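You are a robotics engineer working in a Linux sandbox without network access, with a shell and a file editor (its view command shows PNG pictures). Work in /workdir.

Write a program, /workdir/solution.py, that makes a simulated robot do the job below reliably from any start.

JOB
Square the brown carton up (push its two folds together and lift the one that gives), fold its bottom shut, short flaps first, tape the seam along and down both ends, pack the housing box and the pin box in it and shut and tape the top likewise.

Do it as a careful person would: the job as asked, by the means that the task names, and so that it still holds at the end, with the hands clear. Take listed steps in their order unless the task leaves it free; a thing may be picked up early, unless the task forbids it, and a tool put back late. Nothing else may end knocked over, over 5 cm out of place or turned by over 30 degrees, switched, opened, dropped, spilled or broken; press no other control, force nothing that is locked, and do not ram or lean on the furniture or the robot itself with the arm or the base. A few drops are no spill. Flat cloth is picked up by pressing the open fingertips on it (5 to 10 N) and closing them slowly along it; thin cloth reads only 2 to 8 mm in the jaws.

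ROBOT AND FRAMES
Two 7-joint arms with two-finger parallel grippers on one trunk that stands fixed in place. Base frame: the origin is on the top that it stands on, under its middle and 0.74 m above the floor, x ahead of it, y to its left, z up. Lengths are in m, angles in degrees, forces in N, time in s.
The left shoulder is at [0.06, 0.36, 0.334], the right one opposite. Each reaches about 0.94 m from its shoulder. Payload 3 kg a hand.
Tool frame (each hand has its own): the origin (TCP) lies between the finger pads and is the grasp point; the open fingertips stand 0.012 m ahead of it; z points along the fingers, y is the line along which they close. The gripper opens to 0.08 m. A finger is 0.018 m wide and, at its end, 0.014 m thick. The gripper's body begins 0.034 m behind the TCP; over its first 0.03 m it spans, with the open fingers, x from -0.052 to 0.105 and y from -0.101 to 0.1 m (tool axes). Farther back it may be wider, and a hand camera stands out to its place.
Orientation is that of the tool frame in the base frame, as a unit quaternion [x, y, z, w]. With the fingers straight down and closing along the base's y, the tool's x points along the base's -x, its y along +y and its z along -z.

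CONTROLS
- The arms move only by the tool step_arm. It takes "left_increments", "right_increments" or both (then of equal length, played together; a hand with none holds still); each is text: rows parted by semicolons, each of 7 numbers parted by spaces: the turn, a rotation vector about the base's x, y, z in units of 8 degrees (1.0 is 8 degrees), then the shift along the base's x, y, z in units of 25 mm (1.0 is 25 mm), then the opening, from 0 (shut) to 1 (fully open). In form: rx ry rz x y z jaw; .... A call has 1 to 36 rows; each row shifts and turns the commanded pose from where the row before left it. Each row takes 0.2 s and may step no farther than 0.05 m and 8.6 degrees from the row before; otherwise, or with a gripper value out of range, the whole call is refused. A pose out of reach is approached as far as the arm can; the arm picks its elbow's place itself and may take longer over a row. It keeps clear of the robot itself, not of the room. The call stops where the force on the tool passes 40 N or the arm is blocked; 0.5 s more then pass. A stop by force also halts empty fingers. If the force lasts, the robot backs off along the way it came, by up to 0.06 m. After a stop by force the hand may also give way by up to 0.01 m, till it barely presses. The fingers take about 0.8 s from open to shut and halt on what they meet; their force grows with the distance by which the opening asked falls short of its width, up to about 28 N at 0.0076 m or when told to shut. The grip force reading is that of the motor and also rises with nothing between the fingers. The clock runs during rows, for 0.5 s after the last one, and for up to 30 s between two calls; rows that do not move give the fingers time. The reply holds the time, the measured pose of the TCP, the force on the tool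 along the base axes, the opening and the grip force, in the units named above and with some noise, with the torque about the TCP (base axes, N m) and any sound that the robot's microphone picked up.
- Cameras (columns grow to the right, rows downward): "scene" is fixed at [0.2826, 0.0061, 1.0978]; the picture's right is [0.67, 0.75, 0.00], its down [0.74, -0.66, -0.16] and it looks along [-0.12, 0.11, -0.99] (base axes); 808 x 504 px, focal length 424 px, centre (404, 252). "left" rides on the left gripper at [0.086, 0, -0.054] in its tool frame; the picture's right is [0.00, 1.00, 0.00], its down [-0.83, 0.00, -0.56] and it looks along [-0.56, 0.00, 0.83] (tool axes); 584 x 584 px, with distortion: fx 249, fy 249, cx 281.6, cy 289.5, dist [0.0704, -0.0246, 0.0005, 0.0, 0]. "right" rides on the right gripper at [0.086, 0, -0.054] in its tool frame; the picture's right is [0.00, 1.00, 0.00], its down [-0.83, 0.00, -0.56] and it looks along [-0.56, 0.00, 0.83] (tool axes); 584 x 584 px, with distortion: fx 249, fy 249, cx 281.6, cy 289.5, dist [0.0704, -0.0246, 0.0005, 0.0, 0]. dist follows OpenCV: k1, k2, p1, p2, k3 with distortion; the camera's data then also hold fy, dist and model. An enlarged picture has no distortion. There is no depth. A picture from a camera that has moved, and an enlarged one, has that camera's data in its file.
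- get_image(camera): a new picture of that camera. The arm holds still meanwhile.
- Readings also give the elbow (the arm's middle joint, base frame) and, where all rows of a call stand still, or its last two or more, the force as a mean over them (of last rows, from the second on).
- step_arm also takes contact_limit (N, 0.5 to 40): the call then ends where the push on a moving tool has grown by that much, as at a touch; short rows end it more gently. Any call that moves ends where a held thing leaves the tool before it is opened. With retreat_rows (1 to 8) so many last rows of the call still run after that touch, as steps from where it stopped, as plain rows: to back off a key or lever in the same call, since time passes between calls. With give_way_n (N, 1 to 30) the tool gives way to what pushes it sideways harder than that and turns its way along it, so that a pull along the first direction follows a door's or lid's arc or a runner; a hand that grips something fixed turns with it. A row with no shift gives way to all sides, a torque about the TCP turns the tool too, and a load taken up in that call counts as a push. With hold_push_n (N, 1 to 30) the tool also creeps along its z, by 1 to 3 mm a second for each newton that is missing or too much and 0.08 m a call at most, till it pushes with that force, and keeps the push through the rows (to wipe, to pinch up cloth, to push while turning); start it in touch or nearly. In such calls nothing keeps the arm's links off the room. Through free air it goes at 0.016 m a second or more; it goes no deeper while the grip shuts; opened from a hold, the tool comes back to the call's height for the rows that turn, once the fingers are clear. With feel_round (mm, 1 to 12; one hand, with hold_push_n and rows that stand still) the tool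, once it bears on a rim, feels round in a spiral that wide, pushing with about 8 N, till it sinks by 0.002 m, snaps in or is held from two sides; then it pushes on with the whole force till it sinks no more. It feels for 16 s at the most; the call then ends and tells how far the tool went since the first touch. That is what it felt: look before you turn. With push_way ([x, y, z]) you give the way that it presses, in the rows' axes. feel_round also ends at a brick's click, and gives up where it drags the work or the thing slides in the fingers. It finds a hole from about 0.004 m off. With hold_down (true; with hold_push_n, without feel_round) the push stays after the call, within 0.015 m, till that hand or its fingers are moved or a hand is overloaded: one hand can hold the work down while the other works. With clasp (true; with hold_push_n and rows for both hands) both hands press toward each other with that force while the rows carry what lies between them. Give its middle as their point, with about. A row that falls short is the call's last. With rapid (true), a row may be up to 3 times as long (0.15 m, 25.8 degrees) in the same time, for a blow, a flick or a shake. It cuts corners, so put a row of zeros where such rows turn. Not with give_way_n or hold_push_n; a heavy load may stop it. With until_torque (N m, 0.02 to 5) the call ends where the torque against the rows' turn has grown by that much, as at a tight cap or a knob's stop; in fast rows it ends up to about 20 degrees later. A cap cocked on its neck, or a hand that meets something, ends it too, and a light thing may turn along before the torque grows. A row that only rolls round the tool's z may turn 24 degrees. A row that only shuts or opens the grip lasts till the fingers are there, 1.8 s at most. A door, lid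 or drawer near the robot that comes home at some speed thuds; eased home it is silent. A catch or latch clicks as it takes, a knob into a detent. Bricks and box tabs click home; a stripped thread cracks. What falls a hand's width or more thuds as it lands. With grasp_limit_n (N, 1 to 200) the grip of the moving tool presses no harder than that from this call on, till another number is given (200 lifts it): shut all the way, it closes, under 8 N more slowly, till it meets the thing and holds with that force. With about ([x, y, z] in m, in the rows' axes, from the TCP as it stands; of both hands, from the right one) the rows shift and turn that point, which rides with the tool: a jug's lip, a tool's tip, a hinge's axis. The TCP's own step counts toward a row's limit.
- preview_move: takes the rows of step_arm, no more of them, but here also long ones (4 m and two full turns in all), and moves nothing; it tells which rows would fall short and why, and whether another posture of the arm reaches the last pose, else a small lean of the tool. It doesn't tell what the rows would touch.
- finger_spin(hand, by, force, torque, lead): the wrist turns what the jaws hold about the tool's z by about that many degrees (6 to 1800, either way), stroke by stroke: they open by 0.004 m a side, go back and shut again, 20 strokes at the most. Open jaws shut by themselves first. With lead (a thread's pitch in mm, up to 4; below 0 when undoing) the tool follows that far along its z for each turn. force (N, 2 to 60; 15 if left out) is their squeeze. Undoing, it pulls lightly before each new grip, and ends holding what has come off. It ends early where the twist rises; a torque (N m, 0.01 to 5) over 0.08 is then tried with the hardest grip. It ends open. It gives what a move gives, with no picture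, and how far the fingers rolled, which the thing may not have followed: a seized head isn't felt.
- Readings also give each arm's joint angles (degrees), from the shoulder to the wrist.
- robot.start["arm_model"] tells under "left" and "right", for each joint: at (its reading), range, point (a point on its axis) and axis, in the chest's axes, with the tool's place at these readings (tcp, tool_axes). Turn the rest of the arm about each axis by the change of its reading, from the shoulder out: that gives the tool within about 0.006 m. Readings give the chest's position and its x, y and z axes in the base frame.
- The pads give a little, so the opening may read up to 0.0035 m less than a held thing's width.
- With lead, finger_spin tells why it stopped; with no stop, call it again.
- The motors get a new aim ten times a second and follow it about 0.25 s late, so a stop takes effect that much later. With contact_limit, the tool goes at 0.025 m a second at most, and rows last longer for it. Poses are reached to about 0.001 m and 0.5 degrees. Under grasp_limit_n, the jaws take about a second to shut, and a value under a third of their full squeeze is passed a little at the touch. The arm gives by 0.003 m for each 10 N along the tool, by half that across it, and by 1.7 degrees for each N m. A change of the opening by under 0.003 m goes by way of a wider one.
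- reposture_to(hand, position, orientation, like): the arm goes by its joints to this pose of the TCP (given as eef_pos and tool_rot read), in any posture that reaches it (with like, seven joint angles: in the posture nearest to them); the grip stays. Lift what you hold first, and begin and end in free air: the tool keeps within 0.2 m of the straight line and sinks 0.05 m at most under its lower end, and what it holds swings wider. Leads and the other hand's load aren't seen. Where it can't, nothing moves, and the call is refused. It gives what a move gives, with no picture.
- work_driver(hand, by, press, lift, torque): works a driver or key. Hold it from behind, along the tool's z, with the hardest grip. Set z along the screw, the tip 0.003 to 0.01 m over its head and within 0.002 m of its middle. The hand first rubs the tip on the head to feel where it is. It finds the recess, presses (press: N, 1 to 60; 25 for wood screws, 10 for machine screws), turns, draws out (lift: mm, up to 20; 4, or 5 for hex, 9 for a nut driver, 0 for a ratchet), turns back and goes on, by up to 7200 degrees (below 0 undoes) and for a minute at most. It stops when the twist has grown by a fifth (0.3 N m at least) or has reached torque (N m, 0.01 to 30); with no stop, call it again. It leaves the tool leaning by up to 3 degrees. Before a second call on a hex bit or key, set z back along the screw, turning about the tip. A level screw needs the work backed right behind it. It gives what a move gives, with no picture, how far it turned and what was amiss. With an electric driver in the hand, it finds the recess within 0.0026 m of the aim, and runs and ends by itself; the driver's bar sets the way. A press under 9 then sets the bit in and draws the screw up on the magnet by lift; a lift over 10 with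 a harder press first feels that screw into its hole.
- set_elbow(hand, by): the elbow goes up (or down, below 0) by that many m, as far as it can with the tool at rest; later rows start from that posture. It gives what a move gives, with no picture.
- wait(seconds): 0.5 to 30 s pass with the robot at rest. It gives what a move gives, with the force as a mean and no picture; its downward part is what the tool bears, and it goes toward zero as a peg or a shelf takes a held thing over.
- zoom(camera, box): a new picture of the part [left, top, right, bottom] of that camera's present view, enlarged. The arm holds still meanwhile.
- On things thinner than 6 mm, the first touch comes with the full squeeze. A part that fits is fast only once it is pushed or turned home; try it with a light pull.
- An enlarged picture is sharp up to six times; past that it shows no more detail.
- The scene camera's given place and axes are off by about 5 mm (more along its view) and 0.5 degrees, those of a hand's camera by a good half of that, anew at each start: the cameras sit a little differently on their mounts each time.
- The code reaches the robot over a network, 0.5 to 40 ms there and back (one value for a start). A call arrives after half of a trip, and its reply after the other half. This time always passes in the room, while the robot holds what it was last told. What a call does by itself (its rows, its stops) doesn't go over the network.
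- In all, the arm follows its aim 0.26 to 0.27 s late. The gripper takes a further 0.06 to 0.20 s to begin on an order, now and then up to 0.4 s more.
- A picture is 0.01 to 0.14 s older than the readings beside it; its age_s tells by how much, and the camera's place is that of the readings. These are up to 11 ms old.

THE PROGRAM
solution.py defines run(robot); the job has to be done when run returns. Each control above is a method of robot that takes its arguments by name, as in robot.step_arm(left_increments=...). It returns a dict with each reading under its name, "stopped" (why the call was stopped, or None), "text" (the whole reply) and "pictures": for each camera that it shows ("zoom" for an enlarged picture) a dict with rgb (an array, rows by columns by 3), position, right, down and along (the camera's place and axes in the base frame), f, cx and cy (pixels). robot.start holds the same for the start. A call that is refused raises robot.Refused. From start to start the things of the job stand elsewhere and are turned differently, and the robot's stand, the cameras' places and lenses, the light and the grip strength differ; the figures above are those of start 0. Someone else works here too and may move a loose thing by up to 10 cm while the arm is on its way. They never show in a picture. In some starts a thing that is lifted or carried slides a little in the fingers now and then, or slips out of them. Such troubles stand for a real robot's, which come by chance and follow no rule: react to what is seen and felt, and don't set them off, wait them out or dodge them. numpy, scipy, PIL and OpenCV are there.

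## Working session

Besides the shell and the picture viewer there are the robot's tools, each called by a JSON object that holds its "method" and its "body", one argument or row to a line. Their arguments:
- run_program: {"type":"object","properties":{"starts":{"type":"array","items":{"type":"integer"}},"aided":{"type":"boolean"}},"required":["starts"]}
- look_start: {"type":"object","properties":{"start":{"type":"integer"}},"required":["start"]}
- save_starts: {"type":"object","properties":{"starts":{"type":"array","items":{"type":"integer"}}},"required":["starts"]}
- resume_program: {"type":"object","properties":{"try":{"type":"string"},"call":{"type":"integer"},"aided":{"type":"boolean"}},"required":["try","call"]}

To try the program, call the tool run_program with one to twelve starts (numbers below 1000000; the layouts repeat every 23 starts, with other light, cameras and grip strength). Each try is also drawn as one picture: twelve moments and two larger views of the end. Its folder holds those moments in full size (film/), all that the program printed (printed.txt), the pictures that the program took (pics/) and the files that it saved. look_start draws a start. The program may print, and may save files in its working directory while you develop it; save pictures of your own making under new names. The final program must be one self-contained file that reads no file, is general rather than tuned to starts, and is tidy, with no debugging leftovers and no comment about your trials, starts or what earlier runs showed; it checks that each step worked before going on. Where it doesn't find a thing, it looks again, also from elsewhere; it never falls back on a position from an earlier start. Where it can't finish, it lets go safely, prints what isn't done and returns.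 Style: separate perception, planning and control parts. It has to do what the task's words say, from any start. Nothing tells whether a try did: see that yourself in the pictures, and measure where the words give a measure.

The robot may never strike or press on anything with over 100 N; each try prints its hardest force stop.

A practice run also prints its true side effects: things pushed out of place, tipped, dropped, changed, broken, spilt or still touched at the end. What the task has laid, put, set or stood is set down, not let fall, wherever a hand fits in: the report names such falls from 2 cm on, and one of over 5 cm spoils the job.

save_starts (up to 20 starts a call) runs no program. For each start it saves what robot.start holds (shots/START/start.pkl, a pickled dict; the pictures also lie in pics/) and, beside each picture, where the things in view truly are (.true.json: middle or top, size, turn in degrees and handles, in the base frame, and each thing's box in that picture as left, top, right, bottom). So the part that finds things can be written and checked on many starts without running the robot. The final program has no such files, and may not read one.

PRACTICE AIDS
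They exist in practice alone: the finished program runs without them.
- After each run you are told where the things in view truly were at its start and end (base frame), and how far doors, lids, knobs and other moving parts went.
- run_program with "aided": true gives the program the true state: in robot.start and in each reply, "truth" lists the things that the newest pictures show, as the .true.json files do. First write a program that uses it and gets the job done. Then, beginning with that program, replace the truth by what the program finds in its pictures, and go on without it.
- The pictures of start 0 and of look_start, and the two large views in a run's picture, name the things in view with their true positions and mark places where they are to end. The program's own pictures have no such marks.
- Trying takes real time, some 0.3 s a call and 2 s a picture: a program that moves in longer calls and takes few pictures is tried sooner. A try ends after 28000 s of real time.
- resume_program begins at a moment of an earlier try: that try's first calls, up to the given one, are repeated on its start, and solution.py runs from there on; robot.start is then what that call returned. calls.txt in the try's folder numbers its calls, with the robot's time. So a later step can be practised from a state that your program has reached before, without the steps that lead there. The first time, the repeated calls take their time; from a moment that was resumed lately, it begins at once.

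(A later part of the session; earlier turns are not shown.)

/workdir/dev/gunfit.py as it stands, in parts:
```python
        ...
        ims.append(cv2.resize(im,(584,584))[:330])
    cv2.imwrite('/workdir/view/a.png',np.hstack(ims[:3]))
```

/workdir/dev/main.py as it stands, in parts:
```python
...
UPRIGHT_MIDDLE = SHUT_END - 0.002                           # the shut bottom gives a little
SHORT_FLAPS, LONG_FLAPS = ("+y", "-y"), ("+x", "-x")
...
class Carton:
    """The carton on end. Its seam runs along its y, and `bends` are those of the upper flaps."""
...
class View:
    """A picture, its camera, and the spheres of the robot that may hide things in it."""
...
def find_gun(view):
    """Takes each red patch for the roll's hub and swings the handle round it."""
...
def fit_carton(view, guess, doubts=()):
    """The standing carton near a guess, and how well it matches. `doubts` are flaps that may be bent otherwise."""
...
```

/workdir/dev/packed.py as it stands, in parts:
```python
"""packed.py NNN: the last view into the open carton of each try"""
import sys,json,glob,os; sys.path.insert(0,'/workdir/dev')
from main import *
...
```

View /workdir/runs/118_start176/film.png

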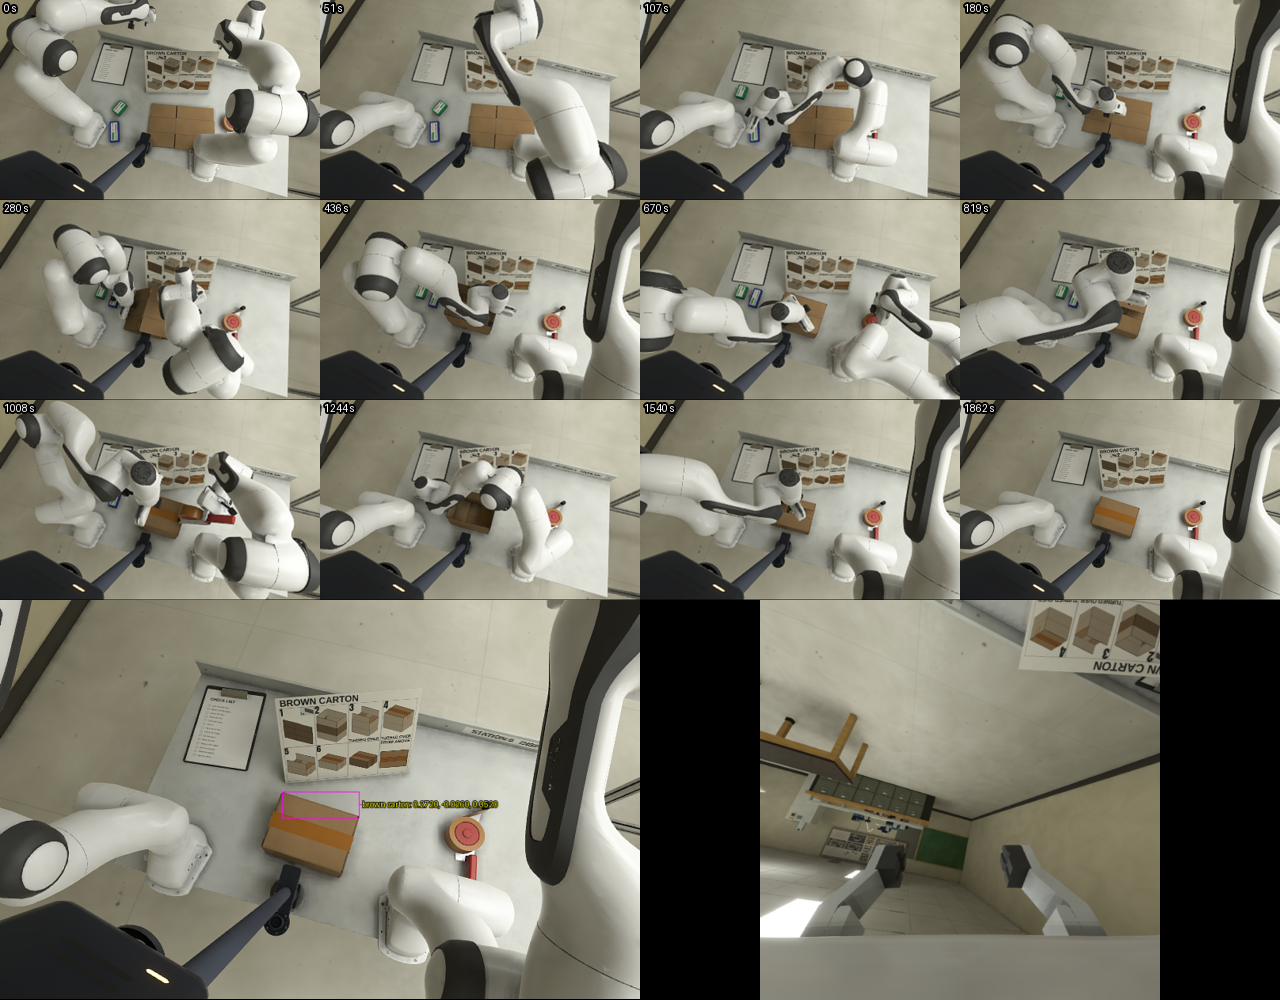

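```bash
cd /workdir; python3 - <<'E'
import sys,json,glob,os; sys.path.insert(0,'/workdir/dev')
from main import *
from PIL import Image
def load(run,n):
    f=glob.glob(f'runs/118_start{run}/pics/{n:03d}_*.json')[0]; p=json.load(open(f)); p['rgb']=np.array(Image.open(f[:-4]+'png').convert('RGB')); return View(p,np.array([[0,0,-9,.001]]))
for n in (364,375,398,417,419,461):
    m=find_gun(load(176,n)); print('176',n,m.values.round(3),round(m.agreement,2),round(m.visible,2))
c=Carton(0.2,0,0,UPRIGHT_MIDDLE,0,dict(zip(SHORT_FLAPS+LONG_FLAPS,(95,95,46,46))))
for n in (656,669,679,689,699,710,720,729,742,752,762):
    c,m=fit_carton(load(179,n),c); print('179',n,round(c.x,4),round(c.y,4),round(c.yaw,1),round(c.shear,1),np.round(list(c.bends.values())),round(m.agreement,2))
ims=[]
for run,n in ((176,364),(176,375),(176,398),(176,417),(184,545),(184,556),(184,563),(182,543),(182,562)):
    im=load(run,n).rgb; im=np.ascontiguousarray(cv2.resize(np.clip(im*(235/np.percentile(im,98)),0,255).astype(np.uint8),(420,420))); cv2.putText(im,f'{run}:{n}',(4,16),0,.5,(255,255,0),1); ims.append(im)
Image.fromarray(np.vstack([np.hstack(ims[i:i+3]) for i in (0,3,6)])).save('view/a.png')
E
```

```text
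176 364 [ 0.249 -0.492  3.707] 0.95 1.0
176 375 [ 0.259 -0.498  4.214] 0.93 1.0
176 398 [  0.417  -0.322 310.   ] 0.93 1.0
176 417 [0. 0. 0.] 0.0 0.0
176 419 [ 3.19000e-01 -5.89000e-01  3.40194e+02] 1.0 1.0
176 461 [ 0.281 -0.495  4.764] 0.95 1.0
179 656 0.2011 -0.0043 1.6 1.9 [95. 95. 47. 47.] 1.0
179 669 0.1943 0.0237 1.4 2.1 [95. 95. 46. 46.] 0.99
179 679 0.1927 0.0338 0.9 2.1 [95. 95. 47. 46.] 0.98
179 689 0.1919 0.0375 0.6 2.2 [95. 95. 47. 46.] 0.99
179 699 0.191 0.0382 0.5 2.2 [95. 95. 47. 46.] 0.99
179 710 0.1909 0.0395 0.5 2.2 [95. 95. 47. 46.] 0.99
179 720 0.1905 0.0412 0.3 2.3 [95. 95. 47. 46.] 0.98
179 729 0.1917 0.0415 0.5 2.0 [95. 95. 47. 47.] 0.99
179 742 0.19 0.0419 0.2 2.3 [95. 95. 47. 46.] 0.99
179 752 0.1886 0.0425 0.2 2.3 [95. 95. 46. 46.] 0.99
179 762 0.1903 0.0429 -0.0 2.3 [95. 95. 47. 46.] 0.99
```

View /workdir/view/a.png

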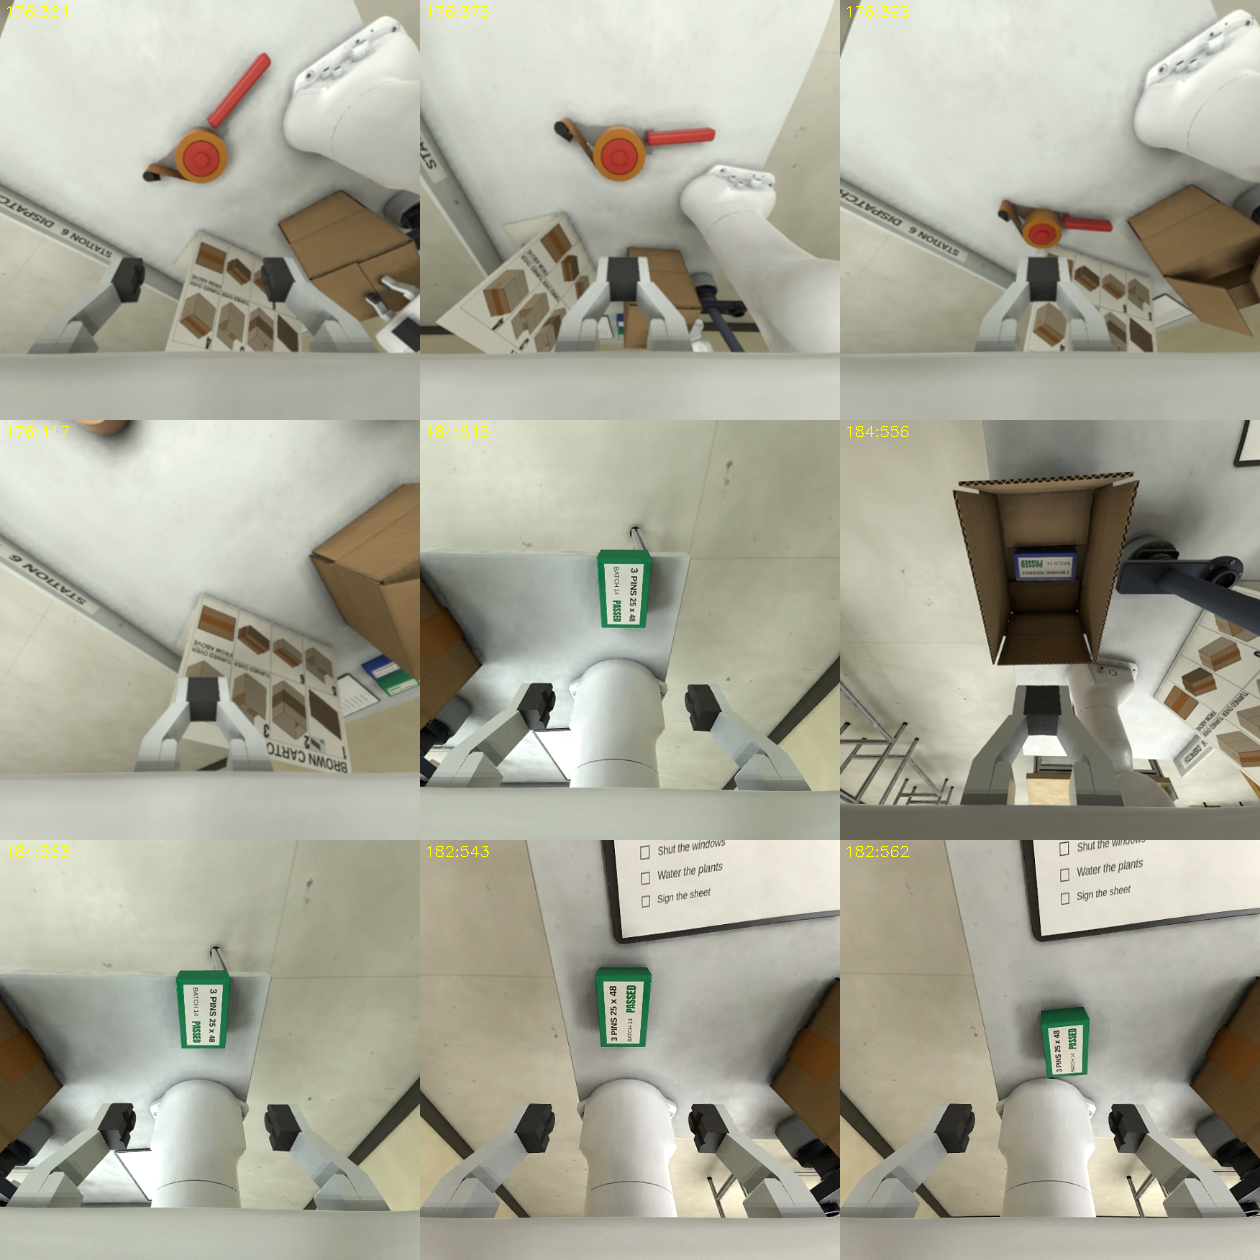

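```bash
cd /workdir; cmp solution.py dev/solution_ctx20b.py && echo same
```

```text
same
```

{"method": "run_program", "body": {
  "starts": [188,189,190,191,192,193,194,195,196,197,198,199]
}}

```text
start 188: the program ran to its end; ended at 1598 s after 727 calls; force stops 0; side effects: none; picture: runs/119_start188/film.png
truly, at the start (base frame, m): housing box middle [0.105, 0.181, 0.015], turned -96.0 degrees; brown carton inside top [0.137, -0.1, 0.089], turned -72.0 degrees; pin box middle [0.233, 0.165, 0.02], turned 107.0 degrees; leaflet middle [0.537, -0.137, 0.133], turned -85.0 degrees; clipboard middle [0.5, 0.28, 0.009], turned -84.0 degrees; brown carton back top flap middle [0.321, -0.219, 0.012], turned to 0.0 degrees (shut 90.0, open 0.0); brown carton back wall middle [0.231, -0.248, 0.012], turned to 178.0 degrees (shut 90.0, open 0.0); brown carton front top flap middle [0.269, -0.057, 0.002], turned to 0.0 degrees (shut 90.0, open 0.0); brown carton left top flap middle [0.255, -0.025, 0.009], turned to 0.0 degrees (shut 90.0, open 0.0)
truly, at the end (base frame, m): brown carton middle [0.274, -0.021, 0.052], turned -95.0 degrees
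truly, parts that move: brown carton back top flap turns from 90 (shut) to 0 (open) degrees: 0 at the start, -2.1 to 90.4 on the way, 90.4 at the end; brown carton back wall turns from 90 (shut) to 0 (open) degrees: 178 at the start, 45 to 178 on the way, 92.3 at the end; brown carton front top flap turns from 90 (shut) to 0 (open) degrees: 0 at the start, -0.1 to 90.4 on the way, 90.2 at the end; brown carton left top flap turns from 90 (shut) to 0 (open) degrees: 0 at the start, -0.9 to 165.9 on the way, 95.6 at the end; brown carton left wall turns from 90 (shut) to 0 (open) degrees: 2 at the start, 2 to 135 on the way, 87.7 at the end; brown carton left bottom flap turns from 90 (shut) to 0 (open) degrees: 0 at the start, -0.1 to 164.4 on the way, 90.4 at the end; brown carton front bottom flap turns from 90 (shut) to 0 (open) degrees: 0 at the start, -0.9 to 90.4 on the way, 90 at the end; brown carton back bottom flap turns from 90 (shut) to 0 (open) degrees: 0 at the start, 0 to 90.4 on the way, 90 at the end
The carton is packed and taped.

start 189: the program ran to its end; ended at 1608 s after 738 calls; force stops 0; side effects: none; picture: runs/119_start189/film.png
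truly, at the start (base frame, m): housing box middle [0.067, 0.124, 0.015], turned -100.0 degrees; brown carton inside top [0.1, -0.174, 0.089], turned -89.0 degrees; pin box middle [0.343, 0.045, 0.02], turned -138.0 degrees; leaflet middle [0.523, -0.193, 0.133], turned -91.0 degrees; red tape gun middle [0.243, -0.574, 0.029], turned -3.0 degrees; brown carton right top flap middle [0.237, -0.377, 0.005], turned to -0.0 degrees (shut 90.0, open 0.0); brown carton back top flap middle [0.24, -0.342, 0.012], turned to 0.0 degrees (shut 90.0, open 0.0); brown carton left top flap middle [0.234, -0.137, 0.009], turned to 0.0 degrees (shut 90.0, open 0.0); brown carton front top flap middle [0.238, -0.172, 0.002], turned to 0.0 degrees (shut 90.0, open 0.0); brown carton back wall middle [0.147, -0.343, 0.012], turned to 178.0 degrees (shut 90.0, open 0.0); brown carton left wall middle [0.144, -0.138, 0.009], turned to 2.0 degrees (shut 90.0, open 0.0)
truly, at the end (base frame, m): brown carton middle [0.272, -0.022, 0.052], turned -94.0 degrees
truly, parts that move: brown carton right top flap turns from 90 (shut) to 0 (open) degrees: -0 at the start, -0 to 164.2 on the way, 94.4 at the end; brown carton back top flap turns from 90 (shut) to 0 (open) degrees: 0 at the start, -1.5 to 90.4 on the way, 90.4 at the end; brown carton left top flap turns from 90 (shut) to 0 (open) degrees: 0 at the start, -0.1 to 164.1 on the way, 94.6 at the end; brown carton front top flap turns from 90 (shut) to 0 (open) degrees: 0 at the start, -0.3 to 90.4 on the way, 90.3 at the end; brown carton back wall turns from 90 (shut) to 0 (open) degrees: 178 at the start, 45 to 178 on the way, 92.1 at the end; brown carton left wall turns from 90 (shut) to 0 (open) degrees: 2 at the start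, 2 to 135 on the way, 87.9 at the end; brown carton left bottom flap turns from 90 (shut) to 0 (open) degrees: 0 at the start, -0.5 to 164.2 on the way, 90.2 at the end; brown carton front bottom flap turns from 90 (shut) to 0 (open) degrees: 0 at the start, -0.6 to 90.4 on the way, 90 at the end
The carton is packed and taped.

start 190: the program ran to its end; ended at 1649 s after 744 calls; force stops 0; side effects: none; picture: runs/119_start190/film.png
truly, at the start (base frame, m): housing box middle [0.196, -0.107, 0.015], turned 104.0 degrees; brown carton inside top [0.16, 0.115, 0.089], turned 90.0 degrees; pin box middle [0.072, -0.189, 0.02], turned -155.0 degrees; brown carton back bottom flap middle [0.209, 0.285, 0.012], turned to 0.0 degrees (shut 90.0, open 0.0)
truly, at the end (base frame, m): brown carton middle [0.104, 0.045, 0.052], turned 88.0 degrees
truly, parts that move: brown carton back bottom flap turns from 90 (shut) to 0 (open) degrees: 0 at the start, -1.4 to 90.4 on the way, 90 at the end; brown carton left bottom flap turns from 90 (shut) to 0 (open) degrees: 0 at the start, -0.2 to 163.2 on the way, 89.7 at the end; brown carton left wall turns from 90 (shut) to 0 (open) degrees: 2 at the start, 2 to 135 on the way, 87.7 at the end; brown carton front bottom flap turns from 90 (shut) to 0 (open) degrees: 0 at the start, -0.7 to 90.4 on the way, 90 at the end; brown carton left top flap turns from 90 (shut) to 0 (open) degrees: 0 at the start, -1.8 to 165 on the way, 95.3 at the end; brown carton front top flap turns from 90 (shut) to 0 (open) degrees: 0 at the start, -1.2 to 90.4 on the way, 90.4 at the end; brown carton back wall turns from 90 (shut) to 0 (open) degrees: 178 at the start, 45 to 178 on the way, 92.3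 at the end; brown carton back top flap turns from 90 (shut) to 0 (open) degrees: 0 at the start, -0.1 to 90.4 on the way, 90 at the end
The carton is packed and taped.

start 191: the program ran to its end; ended at 1655 s after 752 calls; force stops 0; side effects: none; picture: runs/119_start191/film.png
truly, at the start (base frame, m): housing box middle [0.198, -0.205, 0.015], turned 14.0 degrees; brown carton inside top [0.16, 0.115, 0.089], turned 90.0 degrees; pin box middle [0.045, -0.175, 0.02], turned 105.0 degrees
truly, at the end (base frame, m): brown carton middle [0.105, 0.044, 0.052], turned 89.0 degrees
truly, parts that move: brown carton left bottom flap turns from 90 (shut) to 0 (open) degrees: 0 at the start, 0 to 164.9 on the way, 89.7 at the end; brown carton front bottom flap turns from 90 (shut) to 0 (open) degrees: 0 at the start, -1.9 to 90.4 on the way, 90 at the end; brown carton left wall turns from 90 (shut) to 0 (open) degrees: 2 at the start, 2 to 135 on the way, 87.7 at the end; brown carton left top flap turns from 90 (shut) to 0 (open) degrees: 0 at the start, -1.5 to 165.3 on the way, 94.3 at the end; brown carton front top flap turns from 90 (shut) to 0 (open) degrees: 0 at the start, -1.5 to 90.4 on the way, 90.4 at the end; brown carton back top flap turns from 90 (shut) to 0 (open) degrees: 0 at the start, -0.1 to 90.4 on the way, 89.7 at the end; brown carton back wall turns from 90 (shut) to 0 (open) degrees: 178 at the start, 45 to 178 on the way, 92.3 at the end; brown carton back bottom flap turns from 90 (shut) to 0 (open) degrees: 0 at the start, 0 to 90.4 on the way, 90 at the end
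The carton is packed and taped.

start 192: the program ran to its end; ended at 1594 s after 733 calls; force stops 0; side effects: none; picture: runs/119_start192/film.png
truly, at the start (base frame, m): housing box middle [0.197, -0.1, 0.015], turned 80.0 degrees; brown carton inside top [0.16, 0.115, 0.089], turned 90.0 degrees; pin box middle [0.054, -0.152, 0.02], turned 176.0 degrees; brown carton back bottom flap middle [0.209, 0.285, 0.012], turned to 0.0 degrees (shut 90.0, open 0.0)
truly, at the end (base frame, m): brown carton middle [0.105, 0.044, 0.052], turned 88.0 degrees
truly, parts that move: brown carton back bottom flap turns from 90 (shut) to 0 (open) degrees: 0 at the start, 0 to 90.4 on the way, 90 at the end; brown carton left bottom flap turns from 90 (shut) to 0 (open) degrees: 0 at the start, 0 to 164.6 on the way, 89.7 at the end; brown carton front bottom flap turns from 90 (shut) to 0 (open) degrees: 0 at the start, -1.9 to 90.4 on the way, 90 at the end; brown carton left wall turns from 90 (shut) to 0 (open) degrees: 2 at the start, 2 to 135 on the way, 87.8 at the end; brown carton left top flap turns from 90 (shut) to 0 (open) degrees: 0 at the start, -0.1 to 165.2 on the way, 95.1 at the end; brown carton front top flap turns from 90 (shut) to 0 (open) degrees: 0 at the start, 0 to 90.4 on the way, 90.4 at the end; brown carton back wall turns from 90 (shut) to 0 (open) degrees: 178 at the start, 45 to 178 on the way, 92.2 at the end; brown carton back top flap turns from 90 (shut) to 0 (open) degrees: 0 at the start, -2 to 90.4 on the way, 90 at the end
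The carton is packed and taped.

start 193: the program ran to its end; ended at 1606 s after 746 calls; force stops 0; side effects: none; picture: runs/119_start193/film.png
truly, at the start (base frame, m): housing box middle [0.114, 0.112, 0.015], turned -84.0 degrees; brown carton inside top [0.09, -0.165, 0.089], turned -90.0 degrees; pin box middle [0.254, 0.135, 0.02], turned 35.0 degrees; leaflet middle [0.529, -0.25, 0.133], turned -90.0 degrees; brown carton right top flap middle [0.225, -0.37, 0.005], turned to -0.0 degrees (shut 90.0, open 0.0); red tape gun middle [0.164, -0.586, 0.029], turned 10.0 degrees; brown carton back top flap middle [0.229, -0.335, 0.012], turned to 0.0 degrees (shut 90.0, open 0.0); brown carton back wall middle [0.135, -0.335, 0.012], turned to 178.0 degrees (shut 90.0, open 0.0); brown carton left top flap middle [0.225, -0.13, 0.009], turned to 0.0 degrees (shut 90.0, open 0.0); brown carton front top flap middle [0.229, -0.165, 0.002], turned to 0.0 degrees (shut 90.0, open 0.0); brown carton back bottom flap middle [0.041, -0.335, 0.012], turned to 0.0 degrees (shut 90.0, open 0.0); clipboard middle [0.5, 0.28, 0.009], turned -84.0 degrees
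truly, at the end (base frame, m): brown carton middle [0.273, -0.023, 0.052], turned -94.0 degrees
truly, parts that move: brown carton right top flap turns from 90 (shut) to 0 (open) degrees: -0 at the start, -0.5 to 165.8 on the way, 94 at the end; brown carton back top flap turns from 90 (shut) to 0 (open) degrees: 0 at the start, -2.9 to 90.4 on the way, 90.4 at the end; brown carton back wall turns from 90 (shut) to 0 (open) degrees: 178 at the start, 45 to 178 on the way, 92.2 at the end; brown carton left top flap turns from 90 (shut) to 0 (open) degrees: 0 at the start, 0 to 164.2 on the way, 94.8 at the end; brown carton front top flap turns from 90 (shut) to 0 (open) degrees: 0 at the start, -0.6 to 90.4 on the way, 90.4 at the end; brown carton back bottom flap turns from 90 (shut) to 0 (open) degrees: 0 at the start, 0 to 90.4 on the way, 90 at the end; brown carton left wall turns from 90 (shut) to 0 (open) degrees: 2 at the start, 2 to 135 on the way, 87.8 at the end; brown carton left bottom flap turns from 90 (shut) to 0 (open) degrees: 0 at the start, -0.3 to 165.1 on the way, 90.5 at the end
The carton is packed and taped.

start 194: the program ran to its end; ended at 1617 s after 740 calls; force stops 0; side effects: none; picture: runs/119_start194/film.png
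truly, at the start (base frame, m): housing box middle [0.036, 0.171, 0.015], turned -114.0 degrees; brown carton inside top [0.095, -0.138, 0.089], turned -76.0 degrees; pin box middle [0.229, 0.111, 0.02], turned 126.0 degrees; leaflet middle [0.498, -0.187, 0.133], turned -78.0 degrees; brown carton back top flap middle [0.271, -0.269, 0.012], turned to 0.0 degrees (shut 90.0, open 0.0); clipboard middle [0.5, 0.28, 0.009], turned -84.0 degrees; red tape gun middle [0.227, -0.554, 0.029], turned 27.0 degrees; brown carton back wall middle [0.18, -0.292, 0.012], turned to 178.0 degrees (shut 90.0, open 0.0); brown carton back bottom flap middle [0.089, -0.315, 0.012], turned to 0.0 degrees (shut 90.0, open 0.0); brown carton front top flap middle [0.23, -0.104, 0.002], turned to 0.0 degrees (shut 90.0, open 0.0)
truly, at the end (base frame, m): brown carton middle [0.272, -0.022, 0.052], turned -92.0 degrees
truly, parts that move: brown carton back top flap turns from 90 (shut) to 0 (open) degrees: 0 at the start, -1.1 to 90.4 on the way, 90.4 at the end; brown carton back wall turns from 90 (shut) to 0 (open) degrees: 178 at the start, 45 to 178 on the way, 92.2 at the end; brown carton back bottom flap turns from 90 (shut) to 0 (open) degrees: 0 at the start, -0.7 to 90.4 on the way, 90 at the end; brown carton front top flap turns from 90 (shut) to 0 (open) degrees: 0 at the start, -1.6 to 90.4 on the way, 90.3 at the end; brown carton left top flap turns from 90 (shut) to 0 (open) degrees: 0 at the start, 0 to 166.4 on the way, 93.9 at the end; brown carton left wall turns from 90 (shut) to 0 (open) degrees: 2 at the start, 2 to 135 on the way, 87.8 at the end; brown carton left bottom flap turns from 90 (shut) to 0 (open) degrees: 0 at the start, -0.1 to 165.8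 on the way, 91.4 at the end; brown carton front bottom flap turns from 90 (shut) to 0 (open) degrees: 0 at the start, -0.4 to 90.4 on the way, 90 at the end
The carton is packed and taped.

start 195: the program ran to its end; ended at 1602 s after 728 calls; force stops 0; side effects: none; picture: runs/119_start195/film.png
truly, at the start (base frame, m): housing box middle [0.047, 0.132, 0.015], turned -116.0 degrees; brown carton inside top [0.159, -0.106, 0.089], turned -77.0 degrees; pin box middle [0.181, 0.184, 0.02], turned 161.0 degrees; leaflet middle [0.471, -0.053, 0.133], turned -87.0 degrees; brown carton back top flap middle [0.332, -0.239, 0.012], turned to 0.0 degrees (shut 90.0, open 0.0); clipboard middle [0.5, 0.38, 0.009], turned -84.0 degrees; brown carton back wall middle [0.241, -0.261, 0.012], turned to 178.0 degrees (shut 90.0, open 0.0)
truly, at the end (base frame, m): brown carton middle [0.273, -0.023, 0.052], turned -94.0 degrees
truly, parts that move: brown carton back top flap turns from 90 (shut) to 0 (open) degrees: 0 at the start, -1.6 to 90.4 on the way, 90.4 at the end; brown carton back wall turns from 90 (shut) to 0 (open) degrees: 178 at the start, 45 to 178 on the way, 92.2 at the end; brown carton left top flap turns from 90 (shut) to 0 (open) degrees: 0 at the start, -0.9 to 165.3 on the way, 95.9 at the end; brown carton left wall turns from 90 (shut) to 0 (open) degrees: 2 at the start, 2 to 135 on the way, 87.8 at the end; brown carton front top flap turns from 90 (shut) to 0 (open) degrees: 0 at the start, -1.5 to 90.4 on the way, 90.4 at the end; brown carton left bottom flap turns from 90 (shut) to 0 (open) degrees: 0 at the start, 0 to 164.4 on the way, 90.6 at the end; brown carton front bottom flap turns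 from 90 (shut) to 0 (open) degrees: 0 at the start, -1.3 to 90.4 on the way, 90 at the end; brown carton back bottom flap turns from 90 (shut) to 0 (open) degrees: 0 at the start, 0 to 90.4 on the way, 90 at the end
The carton is packed and taped.

start 196: the program ran to its end; ended at 1804 s after 837 calls; force stops 0; side effects: none; picture: runs/119_start196/film.png
truly, at the start (base frame, m): housing box middle [0.042, 0.162, 0.015], turned -24.0 degrees; brown carton inside top [0.134, -0.146, 0.089], turned -81.0 degrees; pin box middle [0.218, 0.146, 0.02], turned 116.0 degrees; leaflet middle [0.566, -0.134, 0.133], turned -90.0 degrees; brown carton back top flap middle [0.297, -0.293, 0.012], turned to 0.0 degrees (shut 90.0, open 0.0); clipboard middle [0.5, 0.28, 0.009], turned -84.0 degrees; red tape gun middle [0.255, -0.6, 0.029], turned 34.0 degrees; brown carton back wall middle [0.204, -0.307, 0.012], turned to 178.0 degrees (shut 90.0, open 0.0)
truly, at the end (base frame, m): brown carton middle [0.278, 0.013, 0.052], turned -91.0 degrees
truly, parts that move: brown carton back top flap turns from 90 (shut) to 0 (open) degrees: 0 at the start, -1.9 to 90.4 on the way, 90.3 at the end; brown carton back wall turns from 90 (shut) to 0 (open) degrees: 178 at the start, 45 to 178 on the way, 92.1 at the end; brown carton left top flap turns from 90 (shut) to 0 (open) degrees: 0 at the start, 0 to 163.8 on the way, 94.8 at the end; brown carton left wall turns from 90 (shut) to 0 (open) degrees: 2 at the start, 2 to 135 on the way, 87.9 at the end; brown carton front top flap turns from 90 (shut) to 0 (open) degrees: 0 at the start, -0.8 to 90.4 on the way, 90.2 at the end; brown carton left bottom flap turns from 90 (shut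) to 0 (open) degrees: 0 at the start, -0.1 to 167 on the way, 89.7 at the end; brown carton front bottom flap turns from 90 (shut) to 0 (open) degrees: 0 at the start, -1.2 to 90.4 on the way, 90 at the end; brown carton back bottom flap turns from 90 (shut) to 0 (open) degrees: 0 at the start, -1.1 to 90.4 on the way, 90 at the end
While trying to turn the carton upright: a hand met something beside the carton.
While trying to fold the top's long flaps: a flap did not follow the fingertips.
While trying to tape the top: the tape does not come off the roll as it should.
The carton is packed and taped.

start 197: the program ran to its end; ended at 1682 s after 756 calls; force stops 0; side effects: none; picture: runs/119_start197/film.png
truly, at the start (base frame, m): housing box middle [0.233, 0.171, 0.015], turned -90.0 degrees; brown carton inside top [0.084, -0.088, 0.089], turned -86.0 degrees; pin box middle [0.039, 0.197, 0.02], turned 114.0 degrees; leaflet middle [0.453, -0.284, 0.133], turned -93.0 degrees; clipboard middle [0.5, 0.38, 0.009], turned -84.0 degrees
truly, at the end (base frame, m): brown carton middle [0.271, -0.022, 0.052], turned -93.0 degrees
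truly, parts that move: brown carton left top flap turns from 90 (shut) to 0 (open) degrees: 0 at the start, 0 to 166.6 on the way, 94.7 at the end; brown carton front top flap turns from 90 (shut) to 0 (open) degrees: 0 at the start, -1.5 to 90.4 on the way, 90.3 at the end; brown carton left wall turns from 90 (shut) to 0 (open) degrees: 2 at the start, 2 to 135 on the way, 87.7 at the end; brown carton left bottom flap turns from 90 (shut) to 0 (open) degrees: 0 at the start, -0.1 to 166.1 on the way, 91.8 at the end; brown carton front bottom flap turns from 90 (shut) to 0 (open) degrees: 0 at the start, -1.5 to 90.4 on the way, 90 at the end; brown carton back top flap turns from 90 (shut) to 0 (open) degrees: 0 at the start, 0 to 90.4 on the way, 90.4 at the end; brown carton back bottom flap turns from 90 (shut) to 0 (open) degrees: 0 at the start, 0 to 90.4 on the way, 90 at the end; brown carton back wall turns from 90 (shut) to 0 (open) degrees: 178 at the start, 45 to 178 on the way, 92.3 at the end
While trying to tape the top: a thing slipped out of the fingers.
The carton is packed and taped.

start 198: the program ran to its end; ended at 1798 s after 806 calls; force stops 0; side effects: none; picture: runs/119_start198/film.png
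truly, at the start (base frame, m): housing box middle [0.043, 0.137, 0.015], turned -142.0 degrees; brown carton inside top [0.09, -0.165, 0.089], turned -90.0 degrees; pin box middle [0.258, 0.1, 0.02], turned -23.0 degrees; leaflet middle [0.529, -0.25, 0.133], turned -90.0 degrees; red tape gun middle [0.164, -0.586, 0.029], turned 10.0 degrees; brown carton back top flap middle [0.229, -0.335, 0.012], turned to 0.0 degrees (shut 90.0, open 0.0)
truly, at the end (base frame, m): brown carton middle [0.27, -0.027, 0.052], turned -96.0 degrees
truly, parts that move: brown carton back top flap turns from 90 (shut) to 0 (open) degrees: 0 at the start, -0.5 to 90.4 on the way, 90.4 at the end; brown carton left top flap turns from 90 (shut) to 0 (open) degrees: 0 at the start, 0 to 164.7 on the way, 95 at the end; brown carton left wall turns from 90 (shut) to 0 (open) degrees: 2 at the start, 2 to 135 on the way, 87.7 at the end; brown carton front top flap turns from 90 (shut) to 0 (open) degrees: 0 at the start, -1.8 to 90.4 on the way, 90.4 at the end; brown carton left bottom flap turns from 90 (shut) to 0 (open) degrees: 0 at the start, -0.2 to 164.5 on the way, 90.7 at the end; brown carton front bottom flap turns from 90 (shut) to 0 (open) degrees: 0 at the start, -0.8 to 90.4 on the way, 90 at the end; brown carton back wall turns from 90 (shut) to 0 (open) degrees: 178 at the start, 45 to 178 on the way, 92.3 at the end; brown carton back bottom flap turns from 90 (shut) to 0 (open) degrees: 0 at the start, -0.2 to 90.4 on the way, 90 at the end
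While trying to set the boxes aside: the fingertips did not find what they were to drag.
While trying to tape the top: the carton does not come to its place.
The carton is packed and taped.

start 199: the program ran to its end; ended at 1266 s after 615 calls; force stops 0; side effects: none; picture: runs/119_start199/film.png
truly, at the start (base frame, m): housing box middle [0.043, 0.199, 0.015], turned -159.0 degrees; brown carton inside top [0.124, -0.112, 0.089], turned -80.0 degrees; pin box middle [0.192, 0.217, 0.02], turned -22.0 degrees; leaflet middle [0.49, -0.091, 0.133], turned -76.0 degrees; brown carton back top flap middle [0.289, -0.256, 0.012], turned to 0.0 degrees (shut 90.0, open 0.0); clipboard middle [0.5, 0.38, 0.009], turned -84.0 degrees; brown carton front top flap middle [0.26, -0.088, 0.002], turned to 0.0 degrees (shut 90.0, open 0.0); brown carton left top flap middle [0.25, -0.054, 0.009], turned to 0.0 degrees (shut 90.0, open 0.0); brown carton back wall middle [0.196, -0.272, 0.012], turned to 178.0 degrees (shut 90.0, open 0.0); red tape gun middle [0.246, -0.492, 0.029], turned 3.0 degrees
truly, at the end (base frame, m): brown carton middle [0.291, 0.003, 0.052], turned -90.0 degrees; housing box middle [0.204, 0.002, 0.019], turned 180.0 degrees; brown carton inside top [0.204, 0.003, 0.008], turned -90.0 degrees; pin box middle [0.217, 0.158, 0.02], turned 1.0 degrees
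truly, parts that move: brown carton back top flap turns from 90 (shut) to 0 (open) degrees: 0 at the start, 0 to 2.8 on the way, 0.9 at the end; brown carton front top flap turns from 90 (shut) to 0 (open) degrees: 0 at the start, -1 to 4.2 on the way, -1 at the end; brown carton left top flap turns from 90 (shut) to 0 (open) degrees: 0 at the start, 0 to 0 on the way, 0 at the end; brown carton back wall turns from 90 (shut) to 0 (open) degrees: 178 at the start, 45 to 178 on the way, 92 at the end; brown carton left wall turns from 90 (shut) to 0 (open) degrees: 2 at the start, 2 to 135 on the way, 88 at the end; brown carton left bottom flap turns from 90 (shut) to 0 (open) degrees: 0 at the start, -0.5 to 164.8 on the way, 91.2 at the end; brown carton front bottom flap turns from 90 (shut) to 0 (open) degrees: 0 at the start, -0.9 to 90.4 on the way, 90.3 at the end; brown carton back bottom flap turns from 90 (shut) to 0 (open) degrees: 0 at the start, 0 to 90.4 on the way, 89.9 at the end
While trying to pack the boxes: a thing slipped out of the fingers.
While trying to pack the boxes: the pin box is out of reach.
While trying to pack the boxes: the pin box is out of reach.
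While trying to pack the boxes: the pin box is out of reach.
While trying to pack the boxes: the pin box is out of reach.
While trying to pack the boxes: the pin box is out of reach.
While trying to pack the boxes: the pin box is out of reach.
While trying to pack the boxes: the pin box is out of reach.
Not done: pack the boxes; fold the top's short flaps; fold the top's long flaps; tape the top.
```

```bash
cd /workdir && cmp solution.py dev/solution_ctx20b.py && echo same && python3 dev/ends.py 119; python3 dev/packed.py 119; ls view | head; ls runs | grep '^119'
```

```text
same
a.png
a1.png
a2.png
b.png
starts0.png
starts1.png
starts2.png
starts3.png
119_start188
119_start189
119_start190
119_start191
119_start192
119_start193
119_start194
119_start195
119_start196
119_start197
119_start198
119_start199
```

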